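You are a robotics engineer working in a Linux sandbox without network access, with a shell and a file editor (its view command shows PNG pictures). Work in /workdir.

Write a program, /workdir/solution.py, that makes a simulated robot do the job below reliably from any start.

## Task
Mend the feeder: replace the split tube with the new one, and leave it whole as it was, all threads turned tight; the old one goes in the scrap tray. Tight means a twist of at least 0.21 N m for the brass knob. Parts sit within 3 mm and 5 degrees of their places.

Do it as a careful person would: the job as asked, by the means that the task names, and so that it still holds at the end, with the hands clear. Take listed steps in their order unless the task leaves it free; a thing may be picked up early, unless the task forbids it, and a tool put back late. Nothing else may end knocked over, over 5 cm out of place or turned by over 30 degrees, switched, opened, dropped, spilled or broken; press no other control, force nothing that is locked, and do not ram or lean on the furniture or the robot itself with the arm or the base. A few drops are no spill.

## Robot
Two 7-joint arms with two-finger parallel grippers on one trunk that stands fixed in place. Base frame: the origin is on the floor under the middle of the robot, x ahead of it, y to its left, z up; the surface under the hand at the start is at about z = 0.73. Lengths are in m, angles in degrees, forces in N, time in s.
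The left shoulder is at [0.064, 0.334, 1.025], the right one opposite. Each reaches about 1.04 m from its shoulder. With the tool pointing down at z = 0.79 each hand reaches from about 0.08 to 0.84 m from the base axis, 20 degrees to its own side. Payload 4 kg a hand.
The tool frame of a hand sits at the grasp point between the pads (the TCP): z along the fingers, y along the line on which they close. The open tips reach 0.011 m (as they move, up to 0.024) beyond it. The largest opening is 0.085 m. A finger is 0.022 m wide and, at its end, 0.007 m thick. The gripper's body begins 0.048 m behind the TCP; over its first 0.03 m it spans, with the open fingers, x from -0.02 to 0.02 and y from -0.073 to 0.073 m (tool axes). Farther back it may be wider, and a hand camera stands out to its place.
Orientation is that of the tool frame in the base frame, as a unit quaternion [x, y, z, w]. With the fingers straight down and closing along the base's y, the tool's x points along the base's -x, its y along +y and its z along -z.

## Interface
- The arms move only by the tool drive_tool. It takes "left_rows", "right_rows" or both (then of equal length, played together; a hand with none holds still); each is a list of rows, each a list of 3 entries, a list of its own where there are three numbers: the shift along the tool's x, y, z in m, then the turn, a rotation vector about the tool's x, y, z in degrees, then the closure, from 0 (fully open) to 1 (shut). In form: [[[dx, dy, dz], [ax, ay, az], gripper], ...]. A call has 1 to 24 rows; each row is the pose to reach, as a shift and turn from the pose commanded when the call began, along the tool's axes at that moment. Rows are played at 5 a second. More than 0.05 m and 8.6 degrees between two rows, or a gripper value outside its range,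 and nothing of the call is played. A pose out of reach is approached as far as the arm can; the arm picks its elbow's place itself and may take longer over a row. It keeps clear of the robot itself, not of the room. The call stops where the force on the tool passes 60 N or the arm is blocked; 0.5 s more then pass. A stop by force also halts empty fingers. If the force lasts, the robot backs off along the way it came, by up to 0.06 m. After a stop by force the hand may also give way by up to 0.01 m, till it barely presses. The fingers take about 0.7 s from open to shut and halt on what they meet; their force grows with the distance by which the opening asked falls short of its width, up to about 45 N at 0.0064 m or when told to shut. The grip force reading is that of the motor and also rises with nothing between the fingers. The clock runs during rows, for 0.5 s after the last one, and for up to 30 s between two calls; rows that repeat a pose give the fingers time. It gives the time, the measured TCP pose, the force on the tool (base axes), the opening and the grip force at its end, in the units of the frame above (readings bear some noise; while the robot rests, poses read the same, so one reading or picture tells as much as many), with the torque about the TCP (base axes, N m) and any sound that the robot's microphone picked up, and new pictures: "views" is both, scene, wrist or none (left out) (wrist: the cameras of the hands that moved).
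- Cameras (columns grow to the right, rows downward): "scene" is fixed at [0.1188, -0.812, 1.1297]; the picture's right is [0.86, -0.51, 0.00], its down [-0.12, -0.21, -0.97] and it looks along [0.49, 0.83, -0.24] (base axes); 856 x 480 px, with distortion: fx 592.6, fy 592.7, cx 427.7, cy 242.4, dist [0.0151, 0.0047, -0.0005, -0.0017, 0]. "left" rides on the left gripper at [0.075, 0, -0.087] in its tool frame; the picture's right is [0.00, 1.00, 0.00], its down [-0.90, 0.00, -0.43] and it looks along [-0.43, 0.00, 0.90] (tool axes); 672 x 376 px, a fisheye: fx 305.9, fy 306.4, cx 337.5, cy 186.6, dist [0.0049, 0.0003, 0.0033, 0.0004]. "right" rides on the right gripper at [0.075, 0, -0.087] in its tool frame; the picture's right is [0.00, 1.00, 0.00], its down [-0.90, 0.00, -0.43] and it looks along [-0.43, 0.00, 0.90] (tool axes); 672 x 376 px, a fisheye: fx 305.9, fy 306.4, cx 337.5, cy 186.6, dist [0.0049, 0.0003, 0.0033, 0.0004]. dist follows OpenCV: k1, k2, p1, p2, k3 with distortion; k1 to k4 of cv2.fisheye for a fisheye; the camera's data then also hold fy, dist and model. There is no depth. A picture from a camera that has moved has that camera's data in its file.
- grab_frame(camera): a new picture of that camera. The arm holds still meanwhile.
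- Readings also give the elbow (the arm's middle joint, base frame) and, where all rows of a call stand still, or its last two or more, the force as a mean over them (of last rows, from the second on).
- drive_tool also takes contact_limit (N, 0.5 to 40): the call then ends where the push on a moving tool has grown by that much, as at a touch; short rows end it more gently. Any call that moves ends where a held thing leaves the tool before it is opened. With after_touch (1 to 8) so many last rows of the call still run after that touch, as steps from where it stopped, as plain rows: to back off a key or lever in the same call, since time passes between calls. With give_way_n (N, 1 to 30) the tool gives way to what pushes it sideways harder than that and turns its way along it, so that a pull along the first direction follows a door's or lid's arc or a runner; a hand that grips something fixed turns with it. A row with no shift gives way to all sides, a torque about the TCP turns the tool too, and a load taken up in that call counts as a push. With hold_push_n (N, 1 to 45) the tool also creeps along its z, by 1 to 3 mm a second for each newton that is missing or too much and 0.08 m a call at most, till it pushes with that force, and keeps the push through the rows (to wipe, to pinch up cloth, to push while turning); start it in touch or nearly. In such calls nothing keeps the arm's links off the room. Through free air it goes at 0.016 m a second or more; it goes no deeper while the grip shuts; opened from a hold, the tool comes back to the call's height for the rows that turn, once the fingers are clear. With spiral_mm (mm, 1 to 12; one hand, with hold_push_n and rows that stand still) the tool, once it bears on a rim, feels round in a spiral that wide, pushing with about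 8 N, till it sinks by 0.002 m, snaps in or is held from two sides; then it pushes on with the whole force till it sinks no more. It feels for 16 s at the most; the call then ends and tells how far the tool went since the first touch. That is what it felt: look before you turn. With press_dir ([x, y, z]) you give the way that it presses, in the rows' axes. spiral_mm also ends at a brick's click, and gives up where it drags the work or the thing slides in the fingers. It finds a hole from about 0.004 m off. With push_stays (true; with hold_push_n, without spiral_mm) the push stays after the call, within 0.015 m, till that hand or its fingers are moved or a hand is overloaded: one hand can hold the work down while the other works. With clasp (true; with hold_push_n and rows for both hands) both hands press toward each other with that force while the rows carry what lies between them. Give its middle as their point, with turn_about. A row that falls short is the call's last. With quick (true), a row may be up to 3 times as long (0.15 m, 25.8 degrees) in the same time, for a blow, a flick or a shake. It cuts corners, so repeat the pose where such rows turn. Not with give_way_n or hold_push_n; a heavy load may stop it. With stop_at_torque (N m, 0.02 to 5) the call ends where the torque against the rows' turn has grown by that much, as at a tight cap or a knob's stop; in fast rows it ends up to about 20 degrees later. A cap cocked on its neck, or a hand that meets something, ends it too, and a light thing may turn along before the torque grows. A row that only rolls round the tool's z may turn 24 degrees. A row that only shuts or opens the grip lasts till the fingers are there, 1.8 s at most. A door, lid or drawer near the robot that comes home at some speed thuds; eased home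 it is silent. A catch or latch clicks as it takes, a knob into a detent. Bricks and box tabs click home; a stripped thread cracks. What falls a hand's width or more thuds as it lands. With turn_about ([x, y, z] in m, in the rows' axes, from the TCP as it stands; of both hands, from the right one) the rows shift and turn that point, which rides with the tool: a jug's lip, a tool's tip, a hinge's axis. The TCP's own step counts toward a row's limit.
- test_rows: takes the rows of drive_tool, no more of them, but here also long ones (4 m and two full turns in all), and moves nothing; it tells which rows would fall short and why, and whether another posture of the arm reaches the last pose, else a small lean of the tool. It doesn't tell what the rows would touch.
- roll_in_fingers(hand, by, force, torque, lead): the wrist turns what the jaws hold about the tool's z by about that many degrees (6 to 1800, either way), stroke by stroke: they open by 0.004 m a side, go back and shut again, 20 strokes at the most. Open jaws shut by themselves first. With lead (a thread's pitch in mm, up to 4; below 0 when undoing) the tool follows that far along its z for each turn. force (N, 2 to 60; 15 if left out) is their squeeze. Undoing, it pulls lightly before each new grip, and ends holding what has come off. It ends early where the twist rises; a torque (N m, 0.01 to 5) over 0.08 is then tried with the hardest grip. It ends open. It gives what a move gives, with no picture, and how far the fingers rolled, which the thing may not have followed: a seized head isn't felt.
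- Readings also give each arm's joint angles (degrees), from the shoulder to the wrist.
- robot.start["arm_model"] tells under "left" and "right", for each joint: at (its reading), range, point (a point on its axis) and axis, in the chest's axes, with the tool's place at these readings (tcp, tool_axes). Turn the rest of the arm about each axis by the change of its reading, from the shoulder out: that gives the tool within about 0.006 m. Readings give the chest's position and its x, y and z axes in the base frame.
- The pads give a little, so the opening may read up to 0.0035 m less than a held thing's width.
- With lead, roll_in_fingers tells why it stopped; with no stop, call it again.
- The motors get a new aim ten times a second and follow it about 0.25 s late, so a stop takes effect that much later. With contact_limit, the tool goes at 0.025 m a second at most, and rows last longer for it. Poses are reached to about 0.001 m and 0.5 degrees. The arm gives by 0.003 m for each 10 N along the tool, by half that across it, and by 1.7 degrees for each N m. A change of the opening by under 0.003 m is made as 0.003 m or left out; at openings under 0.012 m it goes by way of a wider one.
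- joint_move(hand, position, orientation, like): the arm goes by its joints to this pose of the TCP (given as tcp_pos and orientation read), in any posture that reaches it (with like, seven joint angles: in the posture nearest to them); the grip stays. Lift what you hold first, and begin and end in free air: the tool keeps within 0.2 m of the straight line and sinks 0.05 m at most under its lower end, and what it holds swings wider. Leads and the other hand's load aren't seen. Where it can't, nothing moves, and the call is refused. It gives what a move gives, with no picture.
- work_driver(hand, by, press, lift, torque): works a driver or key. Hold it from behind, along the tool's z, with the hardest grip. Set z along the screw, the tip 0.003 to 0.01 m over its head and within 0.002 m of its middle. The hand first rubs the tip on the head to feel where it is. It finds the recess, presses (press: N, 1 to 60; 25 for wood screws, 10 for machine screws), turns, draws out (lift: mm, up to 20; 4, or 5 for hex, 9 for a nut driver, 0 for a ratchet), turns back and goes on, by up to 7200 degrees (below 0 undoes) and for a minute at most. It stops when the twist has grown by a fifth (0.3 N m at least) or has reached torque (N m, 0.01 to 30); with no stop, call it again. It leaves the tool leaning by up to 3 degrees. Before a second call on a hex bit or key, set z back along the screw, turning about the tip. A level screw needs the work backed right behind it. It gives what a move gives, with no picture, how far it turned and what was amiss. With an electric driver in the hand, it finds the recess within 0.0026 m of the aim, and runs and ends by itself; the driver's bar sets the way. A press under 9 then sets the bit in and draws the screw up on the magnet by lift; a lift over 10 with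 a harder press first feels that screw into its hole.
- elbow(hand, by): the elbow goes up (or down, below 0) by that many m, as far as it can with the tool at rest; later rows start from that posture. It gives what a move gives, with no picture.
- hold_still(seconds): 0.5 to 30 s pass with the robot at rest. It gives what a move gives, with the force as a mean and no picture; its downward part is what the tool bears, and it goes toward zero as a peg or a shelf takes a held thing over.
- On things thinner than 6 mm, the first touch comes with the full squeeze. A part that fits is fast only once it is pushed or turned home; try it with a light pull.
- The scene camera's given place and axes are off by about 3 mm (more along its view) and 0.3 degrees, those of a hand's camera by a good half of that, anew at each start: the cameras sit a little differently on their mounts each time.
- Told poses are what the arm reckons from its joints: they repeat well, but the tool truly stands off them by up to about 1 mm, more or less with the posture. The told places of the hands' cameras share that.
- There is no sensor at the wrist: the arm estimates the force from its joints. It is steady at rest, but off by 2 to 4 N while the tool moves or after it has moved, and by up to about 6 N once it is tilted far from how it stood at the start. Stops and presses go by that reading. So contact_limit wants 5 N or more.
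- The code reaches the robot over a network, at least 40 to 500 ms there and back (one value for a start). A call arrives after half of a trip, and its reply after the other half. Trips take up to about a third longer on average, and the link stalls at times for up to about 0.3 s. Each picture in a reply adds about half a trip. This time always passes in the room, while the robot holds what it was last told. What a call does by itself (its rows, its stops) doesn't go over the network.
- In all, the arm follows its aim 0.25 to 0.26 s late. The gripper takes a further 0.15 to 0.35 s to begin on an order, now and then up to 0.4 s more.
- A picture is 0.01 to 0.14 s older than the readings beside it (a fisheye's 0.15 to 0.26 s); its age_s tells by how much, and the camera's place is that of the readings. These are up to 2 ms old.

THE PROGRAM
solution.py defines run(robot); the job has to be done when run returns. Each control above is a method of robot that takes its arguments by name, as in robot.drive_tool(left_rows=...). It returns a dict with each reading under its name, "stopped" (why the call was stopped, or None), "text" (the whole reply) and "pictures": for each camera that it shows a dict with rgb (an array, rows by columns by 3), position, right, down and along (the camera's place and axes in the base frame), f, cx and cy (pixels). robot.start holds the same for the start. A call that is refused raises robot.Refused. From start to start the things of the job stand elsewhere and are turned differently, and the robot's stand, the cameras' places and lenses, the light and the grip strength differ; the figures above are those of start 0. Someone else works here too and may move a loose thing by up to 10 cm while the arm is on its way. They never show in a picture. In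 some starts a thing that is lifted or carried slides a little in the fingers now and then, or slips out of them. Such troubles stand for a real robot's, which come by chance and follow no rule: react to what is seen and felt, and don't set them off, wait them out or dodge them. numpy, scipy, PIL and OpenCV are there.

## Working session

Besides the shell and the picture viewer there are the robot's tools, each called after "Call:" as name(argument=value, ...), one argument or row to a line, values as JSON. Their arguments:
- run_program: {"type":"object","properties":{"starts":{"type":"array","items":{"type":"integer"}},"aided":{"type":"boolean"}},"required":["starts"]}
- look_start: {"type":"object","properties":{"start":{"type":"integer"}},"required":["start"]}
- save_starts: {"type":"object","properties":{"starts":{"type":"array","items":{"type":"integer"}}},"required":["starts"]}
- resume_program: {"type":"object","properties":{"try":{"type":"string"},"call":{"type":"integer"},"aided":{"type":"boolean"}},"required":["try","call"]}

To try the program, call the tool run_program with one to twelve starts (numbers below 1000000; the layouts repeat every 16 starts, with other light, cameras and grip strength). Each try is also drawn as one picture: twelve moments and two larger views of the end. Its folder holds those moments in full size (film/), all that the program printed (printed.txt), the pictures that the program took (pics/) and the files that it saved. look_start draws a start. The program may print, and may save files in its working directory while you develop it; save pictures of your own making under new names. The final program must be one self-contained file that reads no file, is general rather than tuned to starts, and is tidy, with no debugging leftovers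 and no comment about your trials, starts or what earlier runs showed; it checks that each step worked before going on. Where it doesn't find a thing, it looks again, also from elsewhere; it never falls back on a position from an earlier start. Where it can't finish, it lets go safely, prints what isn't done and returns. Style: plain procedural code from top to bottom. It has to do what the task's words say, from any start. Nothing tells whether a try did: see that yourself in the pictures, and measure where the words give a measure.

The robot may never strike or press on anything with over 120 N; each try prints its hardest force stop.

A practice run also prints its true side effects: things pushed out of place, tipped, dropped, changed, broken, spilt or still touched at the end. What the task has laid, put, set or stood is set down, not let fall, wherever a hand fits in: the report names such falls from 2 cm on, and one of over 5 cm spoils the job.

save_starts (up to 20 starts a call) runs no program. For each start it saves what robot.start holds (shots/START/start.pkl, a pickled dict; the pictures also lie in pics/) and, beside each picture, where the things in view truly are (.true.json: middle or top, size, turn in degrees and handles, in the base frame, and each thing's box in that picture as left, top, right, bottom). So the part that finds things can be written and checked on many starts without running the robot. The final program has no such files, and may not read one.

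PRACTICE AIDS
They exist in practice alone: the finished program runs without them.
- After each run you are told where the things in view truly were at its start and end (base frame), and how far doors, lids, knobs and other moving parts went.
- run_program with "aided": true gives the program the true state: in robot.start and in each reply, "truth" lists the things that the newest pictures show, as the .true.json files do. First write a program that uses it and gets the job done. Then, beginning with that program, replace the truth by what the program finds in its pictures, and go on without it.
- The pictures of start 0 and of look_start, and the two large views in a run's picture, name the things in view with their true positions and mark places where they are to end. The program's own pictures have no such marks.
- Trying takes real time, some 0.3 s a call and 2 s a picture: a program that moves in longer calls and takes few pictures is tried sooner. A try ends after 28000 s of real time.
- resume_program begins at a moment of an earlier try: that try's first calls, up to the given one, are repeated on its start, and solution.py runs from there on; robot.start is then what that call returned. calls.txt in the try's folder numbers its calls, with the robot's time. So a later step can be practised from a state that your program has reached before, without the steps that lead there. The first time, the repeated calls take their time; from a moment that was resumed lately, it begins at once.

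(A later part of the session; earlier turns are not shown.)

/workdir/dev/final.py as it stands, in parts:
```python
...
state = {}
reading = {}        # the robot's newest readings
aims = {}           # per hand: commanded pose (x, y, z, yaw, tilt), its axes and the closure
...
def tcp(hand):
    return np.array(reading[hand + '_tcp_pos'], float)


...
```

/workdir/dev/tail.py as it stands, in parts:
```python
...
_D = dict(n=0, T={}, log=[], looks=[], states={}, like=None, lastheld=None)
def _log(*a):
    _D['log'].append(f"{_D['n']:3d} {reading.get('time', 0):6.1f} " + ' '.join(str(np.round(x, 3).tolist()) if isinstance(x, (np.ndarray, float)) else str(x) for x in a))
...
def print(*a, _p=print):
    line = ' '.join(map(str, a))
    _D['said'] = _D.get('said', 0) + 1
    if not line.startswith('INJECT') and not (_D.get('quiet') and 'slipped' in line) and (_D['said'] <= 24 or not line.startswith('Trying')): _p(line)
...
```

Call:
run_program(
  starts=[100,101,102,103,104,105,106,107],
)

```text
start 100: the program ran to its end; ended at 579 s after 345 calls; force stops 0; side effects: none; picture: runs/038_start100/film.png
truly, at the start (base frame, m): feeder dish middle [0.615, -0.08, 0.819], turned -164.0 degrees; new tube middle [0.794, -0.117, 0.78], turned 178.0 degrees; wooden collar middle [0.615, -0.08, 0.843], turned -164.0 degrees; copper roof middle [0.615, -0.08, 0.875], turned -164.0 degrees; brass knob middle [0.615, -0.08, 0.909], turned -164.0 degrees; split tube middle [0.615, -0.08, 0.79], turned -164.0 degrees; feeder scrap top [0.73, 0.3, 0.734], turned -90.0 degrees
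truly, at the end (base frame, m): feeder dish middle [0.615, -0.08, 0.819], turned -164.0 degrees; new tube middle [0.616, -0.08, 0.79], turned -145.0 degrees; wooden collar middle [0.615, -0.08, 0.843], turned -164.0 degrees; copper roof middle [0.615, -0.081, 0.875], turned -163.0 degrees; brass knob middle [0.615, -0.08, 0.909], turned 165.0 degrees; split tube middle [0.737, 0.301, 0.784], turned -136.0 degrees; feeder scrap top [0.73, 0.3, 0.734], turned -90.0 degrees
The feeder is mended and the split tube is in the scrap tray.

start 101: the program ran to its end; ended at 584 s after 355 calls; force stops 0; side effects: none; picture: runs/038_start101/film.png
truly, at the start (base frame, m): feeder dish middle [0.637, 0.056, 0.819], turned -139.0 degrees; new tube middle [0.624, -0.141, 0.78], turned -14.0 degrees; copper roof middle [0.637, 0.056, 0.875], turned -139.0 degrees; brass knob middle [0.637, 0.056, 0.909], turned -139.0 degrees; split tube middle [0.637, 0.056, 0.79], turned -139.0 degrees; feeder scrap top [0.68, 0.35, 0.734], turned -90.0 degrees; scrap tray middle [0.68, 0.35, 0.747], turned -90.0 degrees
truly, at the end (base frame, m): feeder dish middle [0.637, 0.056, 0.819], turned -139.0 degrees; new tube middle [0.638, 0.057, 0.79], turned -18.0 degrees; copper roof middle [0.638, 0.056, 0.875], turned -139.0 degrees; brass knob middle [0.637, 0.056, 0.909], turned -152.0 degrees; split tube middle [0.687, 0.356, 0.784], turned -116.0 degrees; feeder scrap top [0.68, 0.35, 0.734], turned -90.0 degrees; scrap tray middle [0.68, 0.35, 0.747], turned -90.0 degrees
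The feeder is mended and the split tube is in the scrap tray.

start 102: the program ran to its end; ended at 540 s after 344 calls; force stops 0; side effects: none; picture: runs/038_start102/film.png
truly, at the start (base frame, m): feeder dish middle [0.482, -0.066, 0.819], turned -111.0 degrees; new tube middle [0.634, -0.39, 0.78], turned 7.0 degrees; wooden collar middle [0.482, -0.066, 0.843], turned -111.0 degrees; copper roof middle [0.482, -0.066, 0.875], turned -111.0 degrees; brass knob middle [0.482, -0.066, 0.909], turned -111.0 degrees; split tube middle [0.482, -0.066, 0.79], turned -111.0 degrees; feeder scrap top [0.63, 0.15, 0.734], turned -90.0 degrees; scrap tray middle [0.63, 0.15, 0.747], turned -90.0 degrees
truly, at the end (base frame, m): feeder dish middle [0.483, -0.066, 0.819], turned -111.0 degrees; new tube middle [0.484, -0.066, 0.79], turned 45.0 degrees; wooden collar middle [0.483, -0.066, 0.843], turned -111.0 degrees; copper roof middle [0.483, -0.065, 0.875], turned -98.0 degrees; brass knob middle [0.483, -0.066, 0.909], turned -147.0 degrees; split tube middle [0.637, 0.154, 0.784], turned -84.0 degrees; feeder scrap top [0.63, 0.15, 0.734], turned -90.0 degrees; bird feeder leaflet middle [0.83, -0.286, 0.863], turned -85.0 degrees
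The feeder is mended and the split tube is in the scrap tray.

start 103: the program ran to its end; ended at 596 s after 334 calls; force stops 0; side effects: none; picture: runs/038_start103/film.png
truly, at the start (base frame, m): feeder dish middle [0.548, -0.142, 0.819], turned -151.0 degrees; new tube middle [0.729, -0.215, 0.78], turned -132.0 degrees; wooden collar middle [0.548, -0.142, 0.843], turned -151.0 degrees; copper roof middle [0.548, -0.142, 0.875], turned -151.0 degrees; brass knob middle [0.548, -0.142, 0.909], turned -151.0 degrees; split tube middle [0.548, -0.142, 0.79], turned -151.0 degrees; feeder scrap top [0.68, 0.2, 0.734], turned -90.0 degrees; scrap tray middle [0.68, 0.2, 0.747], turned -90.0 degrees
truly, at the end (base frame, m): feeder dish middle [0.548, -0.142, 0.819], turned -151.0 degrees; new tube middle [0.547, -0.141, 0.79], turned -91.0 degrees; wooden collar middle [0.547, -0.142, 0.843], turned -152.0 degrees; copper roof middle [0.548, -0.141, 0.875], turned -136.0 degrees; brass knob middle [0.548, -0.142, 0.909], turned -161.0 degrees; split tube middle [0.683, 0.203, 0.784], turned -122.0 degrees; feeder scrap top [0.68, 0.2, 0.734], turned -90.0 degrees
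The feeder is mended and the split tube is in the scrap tray.

start 104: the program ran to its end; ended at 644 s after 345 calls; force stops 0; side effects: none; picture: runs/038_start104/film.png
truly, at the start (base frame, m): feeder dish middle [0.514, -0.105, 0.819], turned -150.0 degrees; new tube middle [0.487, -0.343, 0.78], turned -4.0 degrees; copper roof middle [0.514, -0.105, 0.875], turned -150.0 degrees; brass knob middle [0.514, -0.105, 0.909], turned -150.0 degrees; split tube middle [0.514, -0.105, 0.79], turned -150.0 degrees; feeder scrap top [0.63, 0.25, 0.734], turned -90.0 degrees
truly, at the end (base frame, m): feeder dish middle [0.514, -0.105, 0.819], turned -150.0 degrees; new tube middle [0.515, -0.106, 0.79], turned 25.0 degrees; copper roof middle [0.514, -0.105, 0.875], turned -141.0 degrees; brass knob middle [0.514, -0.105, 0.909], turned -157.0 degrees; split tube middle [0.636, 0.254, 0.784], turned -128.0 degrees; feeder scrap top [0.63, 0.25, 0.734], turned -90.0 degrees; scrap tray middle [0.63, 0.25, 0.747], turned -90.0 degrees
The feeder is mended and the split tube is in the scrap tray.

start 105: the program ran to its end; ended at 546 s after 358 calls; force stops 0; side effects: none; picture: runs/038_start105/film.png
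truly, at the start (base frame, m): feeder dish middle [0.516, -0.145, 0.819], turned -67.0 degrees; new tube middle [0.675, -0.16, 0.78], turned 37.0 degrees; copper roof middle [0.516, -0.145, 0.875], turned -67.0 degrees; brass knob middle [0.516, -0.145, 0.909], turned -67.0 degrees; split tube middle [0.516, -0.145, 0.79], turned -67.0 degrees; feeder scrap top [0.63, 0.15, 0.734], turned -90.0 degrees
truly, at the end (base frame, m): feeder dish middle [0.516, -0.145, 0.819], turned -67.0 degrees; new tube middle [0.517, -0.145, 0.79], turned 62.0 degrees; copper roof middle [0.515, -0.146, 0.875], turned -58.0 degrees; brass knob middle [0.516, -0.145, 0.909], turned -70.0 degrees; split tube middle [0.635, 0.158, 0.784], turned -46.0 degrees; feeder scrap top [0.63, 0.15, 0.734], turned -90.0 degrees
The feeder is mended and the split tube is in the scrap tray.

start 106: the program ran to its end; ended at 573 s after 345 calls; force stops 0; side effects: none; picture: runs/038_start106/film.png
truly, at the start (base frame, m): feeder dish middle [0.603, -0.031, 0.819], turned -106.0 degrees; new tube middle [0.547, -0.201, 0.78], turned -128.0 degrees; copper roof middle [0.603, -0.031, 0.875], turned -106.0 degrees; brass knob middle [0.603, -0.031, 0.909], turned -106.0 degrees; split tube middle [0.603, -0.031, 0.79], turned -106.0 degrees; feeder scrap top [0.63, 0.25, 0.734], turned -90.0 degrees
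truly, at the end (base frame, m): feeder dish middle [0.603, -0.031, 0.819], turned -106.0 degrees; new tube middle [0.603, -0.029, 0.79], turned -128.0 degrees; copper roof middle [0.603, -0.03, 0.875], turned -102.0 degrees; brass knob middle [0.603, -0.031, 0.909], turned -112.0 degrees; split tube middle [0.637, 0.255, 0.784], turned -94.0 degrees; feeder scrap top [0.63, 0.25, 0.734], turned -90.0 degrees; scrap tray middle [0.63, 0.25, 0.747], turned -90.0 degrees
The feeder is mended and the split tube is in the scrap tray.

start 107: the program ran to its end; ended at 664 s after 386 calls; force stops 0; side effects: none; picture: runs/038_start107/film.png
truly, at the start (base frame, m): feeder dish middle [0.597, -0.216, 0.819], turned -85.0 degrees; new tube middle [0.461, -0.302, 0.78], turned 6.0 degrees; copper roof middle [0.597, -0.216, 0.875], turned -85.0 degrees; brass knob middle [0.597, -0.216, 0.909], turned -85.0 degrees; split tube middle [0.597, -0.216, 0.79], turned -85.0 degrees; feeder scrap top [0.63, 0.2, 0.734], turned -90.0 degrees
truly, at the end (base frame, m): feeder dish middle [0.597, -0.216, 0.819], turned -85.0 degrees; new tube middle [0.597, -0.215, 0.79], turned -76.0 degrees; copper roof middle [0.597, -0.215, 0.875], turned -76.0 degrees; brass knob middle [0.597, -0.216, 0.909], turned -113.0 degrees; split tube middle [0.636, 0.206, 0.784], turned -102.0 degrees; feeder scrap top [0.63, 0.2, 0.734], turned -90.0 degrees
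Trying again: the new tube has been moved
Trying again: the new tube has been moved
Trying again: the right hand fell short
The feeder is mended and the split tube is in the scrap tray.
```

View /workdir/runs/038_start107/film.png

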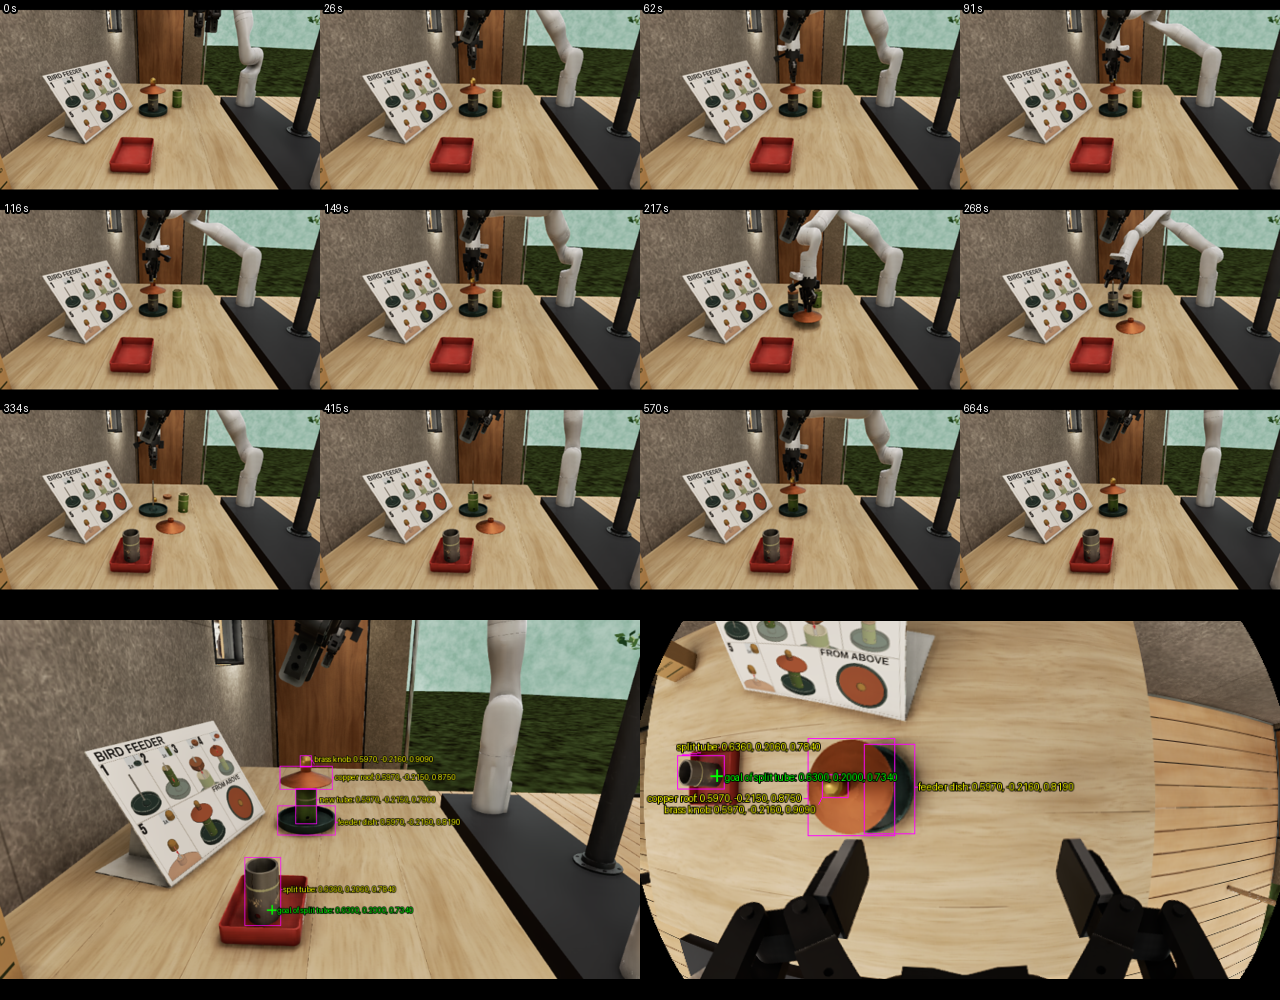

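```bash
cd /workdir; ls runs/038_start107; grep -h roll_in runs/038_start*/calls.txt | cut -c1-260; tail -5 runs/038_start107/calls.txt | cut -c1-200
```

```text
calls.txt
film
film.png
pics
printed.txt
solution.py
337 569.4 s roll_in_fingers
348 576.7 s roll_in_fingers
336 532.6 s roll_in_fingers
326 586.4 s roll_in_fingers
337 633.0 s roll_in_fingers
350 538.4 s roll_in_fingers
337 564.2 s roll_in_fingers
378 655.9 s roll_in_fingers
382 659.9 s grab_frame
383 661.3 s drive_tool
384 663.2 s drive_tool
385 663.5 s grab_frame
386 663.9 s grab_frame
```

```bash
cd /workdir; ls runs/038_start102/pics | head -20; ls runs/038_start102/film; python - <<'EOF'
from PIL import Image
import glob
fs=sorted(glob.glob('runs/038_start102/pics/*_right.png'))
a=Image.open(fs[1]).convert('RGB'); print(fs[1:3])
b=Image.open(fs[2]).convert('RGB')
f=sorted(glob.glob('runs/038_start102/film/*'))
s0=Image.open('runs/038_start102/pics/000_scene.png').convert('RGB')
im=Image.new('RGB',(1712,376*2+480))
im.paste(a.resize((1344,752),Image.LANCZOS),(0,0)); im.paste(s0,(0,752)); im.paste(Image.open(f[11]).convert('RGB'),(856,752)); print(f)
im.save('pics/z.png')
EOF
```

```text
000_left.json
000_left.png
000_right.json
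000_right.png
000_scene.json
000_scene.png
006_left.json
006_left.png
008_left.json
008_left.png
010_right.json
010_right.png
013_right.json
013_right.png
014_left.json
014_left.png
015_right.json
015_right.png
016_left.json
016_left.png
00_0s.png
01_27s.png
02_55s.png
03_80s.png
04_105s.png
05_135s.png
06_182s.png
07_229s.png
08_287s.png
09_356s.png
10_442s.png
11_540s.png
['runs/038_start102/pics/010_right.png', 'runs/038_start102/pics/013_right.png']
['runs/038_start102/film/00_0s.png', 'runs/038_start102/film/01_27s.png', 'runs/038_start102/film/02_55s.png', 'runs/038_start102/film/03_80s.png', 'runs/038_start102/film/04_105s.png', 'runs/038_start102/film/05_135s.png', 'runs/038_start102/film/06_182s.png', 'runs/038_start102/film/07_229s.png', 'runs/038_start102/film/08_287s.png', 'runs/038_start102/film/09_356s.png', 'runs/038_start102/film/10_442s.png', 'runs/038_start102/film/11_540s.png']
```

View /workdir/pics/z.png

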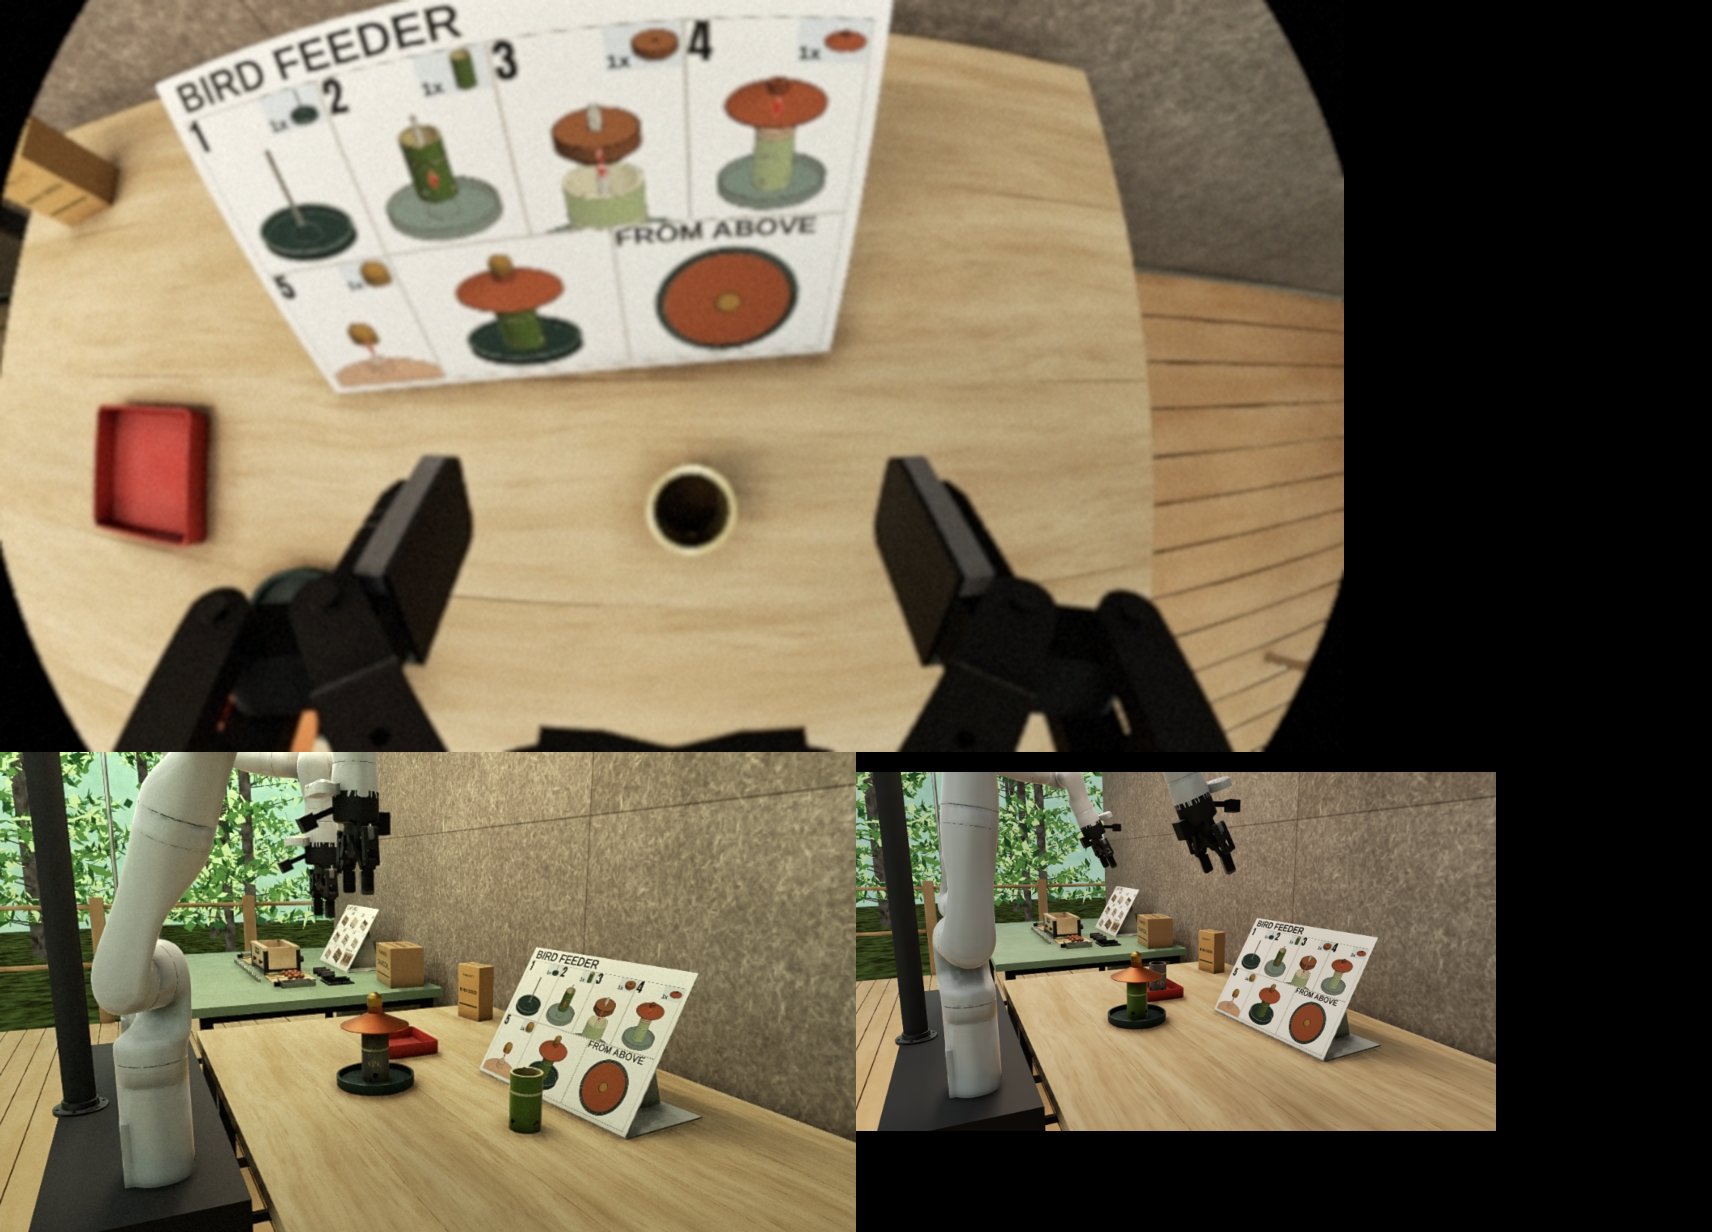

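Call:
run_program(
  starts=[108,109,110,111,112,113,114,115,1016,2017,3018,4019],
)

```text
start 108: the program ran to its end; ended at 670 s after 360 calls; force stops 0; side effects: none; picture: runs/039_start108/film.png
truly, at the start (base frame, m): feeder dish middle [0.678, -0.065, 0.819], turned -96.0 degrees; new tube middle [0.629, -0.262, 0.78], turned -63.0 degrees; copper roof middle [0.678, -0.065, 0.875], turned -96.0 degrees; brass knob middle [0.678, -0.065, 0.909], turned -96.0 degrees; split tube middle [0.678, -0.065, 0.79], turned -96.0 degrees; feeder scrap top [0.63, 0.25, 0.734], turned -90.0 degrees
truly, at the end (base frame, m): feeder dish middle [0.678, -0.065, 0.819], turned -96.0 degrees; new tube middle [0.679, -0.064, 0.79], turned -65.0 degrees; copper roof middle [0.679, -0.065, 0.875], turned -89.0 degrees; brass knob middle [0.678, -0.065, 0.909], turned -104.0 degrees; split tube middle [0.636, 0.254, 0.784], turned -105.0 degrees; feeder scrap top [0.63, 0.25, 0.734], turned -90.0 degrees; scrap tray middle [0.63, 0.25, 0.747], turned -90.0 degrees
The feeder is mended and the split tube is in the scrap tray.

start 109: the program ran to its end; ended at 632 s after 349 calls; force stops 0; side effects: none; picture: runs/039_start109/film.png
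truly, at the start (base frame, m): feeder dish middle [0.698, -0.168, 0.819], turned -94.0 degrees; new tube middle [0.556, -0.198, 0.78], turned -69.0 degrees; copper roof middle [0.698, -0.168, 0.875], turned -94.0 degrees; brass knob middle [0.698, -0.168, 0.909], turned -94.0 degrees; split tube middle [0.698, -0.168, 0.79], turned -94.0 degrees; feeder scrap top [0.73, 0.15, 0.734], turned -90.0 degrees
truly, at the end (base frame, m): feeder dish middle [0.698, -0.168, 0.819], turned -94.0 degrees; new tube middle [0.699, -0.168, 0.79], turned -91.0 degrees; copper roof middle [0.699, -0.167, 0.875], turned -88.0 degrees; brass knob middle [0.698, -0.168, 0.909], turned -116.0 degrees; split tube middle [0.733, 0.155, 0.784], turned -102.0 degrees; feeder scrap top [0.73, 0.15, 0.734], turned -90.0 degrees
The feeder is mended and the split tube is in the scrap tray.

start 110: the program ran to its end; ended at 643 s after 378 calls; force stops 0; side effects: none; picture: runs/039_start110/film.png
truly, at the start (base frame, m): feeder dish middle [0.723, -0.177, 0.819], turned -4.0 degrees; new tube middle [0.665, -0.433, 0.78], turned 66.0 degrees; copper roof middle [0.723, -0.177, 0.875], turned -4.0 degrees; brass knob middle [0.723, -0.177, 0.909], turned -4.0 degrees; split tube middle [0.723, -0.177, 0.79], turned -4.0 degrees; feeder scrap top [0.73, 0.15, 0.734], turned -90.0 degrees
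truly, at the end (base frame, m): feeder dish middle [0.724, -0.176, 0.819], turned -3.0 degrees; new tube middle [0.725, -0.176, 0.79], turned 76.0 degrees; copper roof middle [0.724, -0.175, 0.875], turned -9.0 degrees; brass knob middle [0.724, -0.176, 0.909], turned -23.0 degrees; split tube middle [0.736, 0.153, 0.784], turned -10.0 degrees; feeder scrap top [0.73, 0.15, 0.734], turned -90.0 degrees
Trying again: the collar slipped out of the fingers
The feeder is mended and the split tube is in the scrap tray.

start 111: the program ran to its end; ended at 614 s after 371 calls; force stops 0; side effects: none; picture: runs/039_start111/film.png
truly, at the start (base frame, m): feeder dish middle [0.536, -0.055, 0.819], turned -77.0 degrees; new tube middle [0.703, -0.103, 0.78], turned 41.0 degrees; copper roof middle [0.536, -0.055, 0.875], turned -77.0 degrees; brass knob middle [0.536, -0.055, 0.909], turned -77.0 degrees; split tube middle [0.536, -0.055, 0.79], turned -77.0 degrees; feeder scrap top [0.63, 0.25, 0.734], turned -90.0 degrees; scrap tray middle [0.63, 0.25, 0.747], turned -90.0 degrees
truly, at the end (base frame, m): feeder dish middle [0.536, -0.055, 0.819], turned -77.0 degrees; new tube middle [0.537, -0.054, 0.79], turned 81.0 degrees; copper roof middle [0.536, -0.054, 0.875], turned -68.0 degrees; brass knob middle [0.536, -0.055, 0.909], turned -97.0 degrees; split tube middle [0.638, 0.254, 0.784], turned -49.0 degrees; feeder scrap top [0.63, 0.25, 0.734], turned -90.0 degrees; scrap tray middle [0.63, 0.25, 0.747], turned -90.0 degrees
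Trying again: the collar has been moved
Trying again: the collar has been moved
The feeder is mended and the split tube is in the scrap tray.

start 112: the program ran to its end; ended at 744 s after 367 calls; force stops 0; side effects: none; picture: runs/039_start112/film.png
truly, at the start (base frame, m): feeder dish middle [0.581, -0.167, 0.819], turned -157.0 degrees; new tube middle [0.538, -0.373, 0.78], turned 92.0 degrees; copper roof middle [0.581, -0.167, 0.875], turned -157.0 degrees; brass knob middle [0.581, -0.167, 0.909], turned -157.0 degrees; split tube middle [0.581, -0.167, 0.79], turned -157.0 degrees; feeder scrap top [0.63, 0.2, 0.734], turned -90.0 degrees
truly, at the end (base frame, m): feeder dish middle [0.581, -0.167, 0.819], turned -157.0 degrees; new tube middle [0.58, -0.167, 0.79], turned 114.0 degrees; copper roof middle [0.58, -0.167, 0.875], turned -95.0 degrees; brass knob middle [0.581, -0.167, 0.909], turned -160.0 degrees; split tube middle [0.634, 0.203, 0.784], turned -153.0 degrees; feeder scrap top [0.63, 0.2, 0.734], turned -90.0 degrees
Trying again: the roof has been moved
Trying again: the roof has been moved
The feeder is mended and the split tube is in the scrap tray.

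start 113: the program ran to its end; ended at 707 s after 389 calls; force stops 0; side effects: none; picture: runs/039_start113/film.png
truly, at the start (base frame, m): feeder dish middle [0.509, 0.07, 0.819], turned -78.0 degrees; new tube middle [0.521, -0.095, 0.78], turned 131.0 degrees; copper roof middle [0.509, 0.07, 0.875], turned -78.0 degrees; brass knob middle [0.509, 0.07, 0.909], turned -78.0 degrees; split tube middle [0.509, 0.07, 0.79], turned -78.0 degrees; feeder scrap top [0.63, 0.3, 0.734], turned -90.0 degrees
truly, at the end (base frame, m): feeder dish middle [0.503, 0.071, 0.819], turned -83.0 degrees; new tube middle [0.503, 0.07, 0.79], turned 99.0 degrees; copper roof middle [0.503, 0.07, 0.875], turned -75.0 degrees; brass knob middle [0.503, 0.071, 0.909], turned -86.0 degrees; split tube middle [0.638, 0.303, 0.784], turned -46.0 degrees; feeder scrap top [0.63, 0.3, 0.734], turned -90.0 degrees; scrap tray middle [0.63, 0.3, 0.747], turned -90.0 degrees
Trying again: something has been moved: knob
The feeder is mended and the split tube is in the scrap tray.

start 114: the program ran to its end; ended at 702 s after 366 calls; force stops 0; side effects: none; picture: runs/039_start114/film.png
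truly, at the start (base frame, m): feeder dish middle [0.532, -0.07, 0.819], turned -79.0 degrees; new tube middle [0.488, -0.253, 0.78], turned 12.0 degrees; wooden collar middle [0.532, -0.07, 0.843], turned -79.0 degrees; copper roof middle [0.532, -0.07, 0.875], turned -79.0 degrees; brass knob middle [0.532, -0.07, 0.909], turned -79.0 degrees; split tube middle [0.532, -0.07, 0.79], turned -79.0 degrees; feeder scrap top [0.63, 0.3, 0.734], turned -90.0 degrees
truly, at the end (base frame, m): feeder dish middle [0.532, -0.071, 0.819], turned -79.0 degrees; new tube middle [0.532, -0.07, 0.79], turned 31.0 degrees; wooden collar middle [0.532, -0.07, 0.843], turned -79.0 degrees; copper roof middle [0.532, -0.07, 0.875], turned -71.0 degrees; brass knob middle [0.532, -0.071, 0.909], turned -97.0 degrees; split tube middle [0.636, 0.304, 0.784], turned -46.0 degrees; feeder scrap top [0.63, 0.3, 0.734], turned -90.0 degrees; scrap tray middle [0.63, 0.3, 0.747], turned -90.0 degrees
Trying again: the knob is not tight yet
The feeder is mended and the split tube is in the scrap tray.

start 115: the program ran to its end; ended at 696 s after 359 calls; force stops 0; side effects: none; picture: runs/039_start115/film.png
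truly, at the start (base frame, m): feeder dish middle [0.654, 0.027, 0.819], turned -138.0 degrees; new tube middle [0.643, -0.196, 0.78], turned 147.0 degrees; copper roof middle [0.654, 0.027, 0.875], turned -138.0 degrees; brass knob middle [0.654, 0.027, 0.909], turned -138.0 degrees; split tube middle [0.654, 0.027, 0.79], turned -138.0 degrees; feeder scrap top [0.73, 0.25, 0.734], turned -90.0 degrees
truly, at the end (base frame, m): feeder dish middle [0.654, 0.028, 0.819], turned -138.0 degrees; new tube middle [0.655, 0.028, 0.79], turned 131.0 degrees; copper roof middle [0.655, 0.028, 0.875], turned 176.0 degrees; brass knob middle [0.654, 0.028, 0.909], turned -155.0 degrees; split tube middle [0.738, 0.254, 0.784], turned -112.0 degrees; feeder scrap top [0.73, 0.25, 0.734], turned -90.0 degrees
Trying again: the roof has been moved
Trying again: the roof has been moved
The feeder is mended and the split tube is in the scrap tray.

start 1016: the program ran to its end; ended at 642 s after 399 calls; force stops 0; side effects: none; picture: runs/039_start1016/film.png
truly, at the start (base frame, m): feeder dish middle [0.514, -0.105, 0.819], turned -150.0 degrees; new tube middle [0.487, -0.343, 0.78], turned -4.0 degrees; copper roof middle [0.514, -0.105, 0.875], turned -150.0 degrees; brass knob middle [0.514, -0.105, 0.909], turned -150.0 degrees; split tube middle [0.514, -0.105, 0.79], turned -150.0 degrees; feeder scrap top [0.63, 0.25, 0.734], turned -90.0 degrees; scrap tray middle [0.63, 0.25, 0.747], turned -90.0 degrees
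truly, at the end (base frame, m): feeder dish middle [0.515, -0.106, 0.819], turned -149.0 degrees; new tube middle [0.515, -0.107, 0.79], turned 24.0 degrees; copper roof middle [0.516, -0.106, 0.875], turned -133.0 degrees; brass knob middle [0.515, -0.106, 0.909], turned -157.0 degrees; split tube middle [0.632, 0.256, 0.784], turned -128.0 degrees; feeder scrap top [0.63, 0.25, 0.734], turned -90.0 degrees; scrap tray middle [0.63, 0.25, 0.747], turned -90.0 degrees
Trying again: the collar slipped out of the fingers
The feeder is mended and the split tube is in the scrap tray.

start 2017: the program ran to its end; ended at 675 s after 350 calls; force stops 0; side effects: none; picture: runs/039_start2017/film.png
truly, at the start (base frame, m): feeder dish middle [0.509, 0.07, 0.819], turned -78.0 degrees; new tube middle [0.521, -0.095, 0.78], turned 131.0 degrees; copper roof middle [0.509, 0.07, 0.875], turned -78.0 degrees; brass knob middle [0.509, 0.07, 0.909], turned -78.0 degrees; split tube middle [0.509, 0.07, 0.79], turned -78.0 degrees; feeder scrap top [0.63, 0.3, 0.734], turned -90.0 degrees; scrap tray middle [0.63, 0.3, 0.747], turned -90.0 degrees
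truly, at the end (base frame, m): feeder dish middle [0.509, 0.064, 0.819], turned -73.0 degrees; new tube middle [0.509, 0.063, 0.79], turned 137.0 degrees; copper roof middle [0.509, 0.063, 0.875], turned -70.0 degrees; brass knob middle [0.509, 0.064, 0.909], turned -118.0 degrees; split tube middle [0.636, 0.303, 0.784], turned -41.0 degrees; feeder scrap top [0.63, 0.3, 0.734], turned -90.0 degrees; scrap tray middle [0.63, 0.3, 0.747], turned -90.0 degrees
The feeder is mended and the split tube is in the scrap tray.

start 3018: the program ran to its end; ended at 650 s after 431 calls; force stops 0; side effects: none; picture: runs/039_start3018/film.png
truly, at the start (base frame, m): feeder dish middle [0.603, -0.031, 0.819], turned -106.0 degrees; new tube middle [0.547, -0.201, 0.78], turned -128.0 degrees; copper roof middle [0.603, -0.031, 0.875], turned -106.0 degrees; brass knob middle [0.603, -0.031, 0.909], turned -106.0 degrees; split tube middle [0.603, -0.031, 0.79], turned -106.0 degrees; feeder scrap top [0.63, 0.25, 0.734], turned -90.0 degrees
truly, at the end (base frame, m): feeder dish middle [0.603, -0.031, 0.819], turned -106.0 degrees; new tube middle [0.603, -0.03, 0.79], turned -128.0 degrees; copper roof middle [0.602, -0.031, 0.875], turned -83.0 degrees; brass knob middle [0.603, -0.031, 0.909], turned -100.0 degrees; split tube middle [0.636, 0.256, 0.784], turned -95.0 degrees; feeder scrap top [0.63, 0.25, 0.734], turned -90.0 degrees; scrap tray middle [0.63, 0.25, 0.747], turned -90.0 degrees
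Trying again: the roof slipped out of the fingers
Trying again: the knob slipped out of the fingers
The feeder is mended and the split tube is in the scrap tray.

start 4019: the program ran to its end; ended at 706 s after 366 calls; force stops 0; side effects: none; picture: runs/039_start4019/film.png
truly, at the start (base frame, m): feeder dish middle [0.654, 0.027, 0.819], turned -138.0 degrees; new tube middle [0.643, -0.196, 0.78], turned 147.0 degrees; wooden collar middle [0.654, 0.027, 0.843], turned -138.0 degrees; copper roof middle [0.654, 0.027, 0.875], turned -138.0 degrees; brass knob middle [0.654, 0.027, 0.909], turned -138.0 degrees; split tube middle [0.654, 0.027, 0.79], turned -138.0 degrees; feeder scrap top [0.73, 0.25, 0.734], turned -90.0 degrees
truly, at the end (base frame, m): feeder dish middle [0.654, 0.027, 0.819], turned -138.0 degrees; new tube middle [0.655, 0.027, 0.79], turned 146.0 degrees; wooden collar middle [0.655, 0.027, 0.843], turned -136.0 degrees; copper roof middle [0.655, 0.027, 0.875], turned -140.0 degrees; brass knob middle [0.654, 0.027, 0.909], turned -154.0 degrees; split tube middle [0.736, 0.255, 0.784], turned -111.0 degrees; feeder scrap top [0.73, 0.25, 0.734], turned -90.0 degrees
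Trying again: the knob is not tight yet
The feeder is mended and the split tube is in the scrap tray.
```

```bash
cd /workdir; cp dev/final.py dev/final_v5.py; cat >> dev/tail2.py <<'EOF'
_call2 = call
def call(control, **kw):
    old = _D['T'].get('feeder dish')
    r = _call2(control, **kw)
    new = _D['T'].get('feeder dish')
    h = state['hand']
    _log('   .', control, h, 'tcp', (1000 * tcp(h)).round(1).tolist(), 'aim', (1000 * aims[h]['pose'][:3]).round(1).tolist(), aims[h]['pose'][3:].round().tolist(), 'F', np.round(reading[h + '_ft_force'], 1).tolist(), 'w', reading[h + '_grip_width'], 'J', np.round(reading[h + '_joint angles']).astype(int).tolist(),
         'DISH' if old and new and old['centre'] != new['centre'] else '', new and new['centre'], new and new.get('turn'))
    return r
EOF
cat dev/final.py dev/tail.py dev/tail2.py > solution.py
```

```text
(no output)
```

Call:
run_program(
  starts=[113,2017],
  aided=true,
)

```text
start 113: the program ran to its end; ended at 636 s after 352 calls; force stops 0; side effects: none; picture: runs/040_start113/film.png
truly, at the start (base frame, m): feeder dish middle [0.509, 0.07, 0.819], turned -78.0 degrees; new tube middle [0.521, -0.095, 0.78], turned 131.0 degrees; copper roof middle [0.509, 0.07, 0.875], turned -78.0 degrees; brass knob middle [0.509, 0.07, 0.909], turned -78.0 degrees; split tube middle [0.509, 0.07, 0.79], turned -78.0 degrees; feeder scrap top [0.63, 0.3, 0.734], turned -90.0 degrees
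truly, at the end (base frame, m): feeder dish middle [0.51, 0.07, 0.819], turned -77.0 degrees; new tube middle [0.511, 0.069, 0.79], turned 136.0 degrees; copper roof middle [0.509, 0.069, 0.875], turned -65.0 degrees; brass knob middle [0.51, 0.07, 0.909], turned -84.0 degrees; split tube middle [0.637, 0.303, 0.784], turned -46.0 degrees; feeder scrap top [0.63, 0.3, 0.734], turned -90.0 degrees; scrap tray middle [0.63, 0.3, 0.747], turned -90.0 degrees
The feeder is mended and the split tube is in the scrap tray.
time 635 calls 352 spirals 1

start 2017: the program ran to its end; ended at 677 s after 356 calls; force stops 0; side effects: none; picture: runs/040_start2017/film.png
truly, at the start (base frame, m): feeder dish middle [0.509, 0.07, 0.819], turned -78.0 degrees; new tube middle [0.521, -0.095, 0.78], turned 131.0 degrees; copper roof middle [0.509, 0.07, 0.875], turned -78.0 degrees; brass knob middle [0.509, 0.07, 0.909], turned -78.0 degrees; split tube middle [0.509, 0.07, 0.79], turned -78.0 degrees; feeder scrap top [0.63, 0.3, 0.734], turned -90.0 degrees; scrap tray middle [0.63, 0.3, 0.747], turned -90.0 degrees
truly, at the end (base frame, m): feeder dish middle [0.51, 0.067, 0.819], turned -76.0 degrees; new tube middle [0.51, 0.066, 0.79], turned 138.0 degrees; copper roof middle [0.509, 0.066, 0.875], turned -73.0 degrees; brass knob middle [0.51, 0.067, 0.909], turned -119.0 degrees; split tube middle [0.635, 0.304, 0.784], turned -46.0 degrees; feeder scrap top [0.63, 0.3, 0.734], turned -90.0 degrees; scrap tray middle [0.63, 0.3, 0.747], turned -90.0 degrees
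The feeder is mended and the split tube is in the scrap tray.
time 675 calls 356 spirals 0
```

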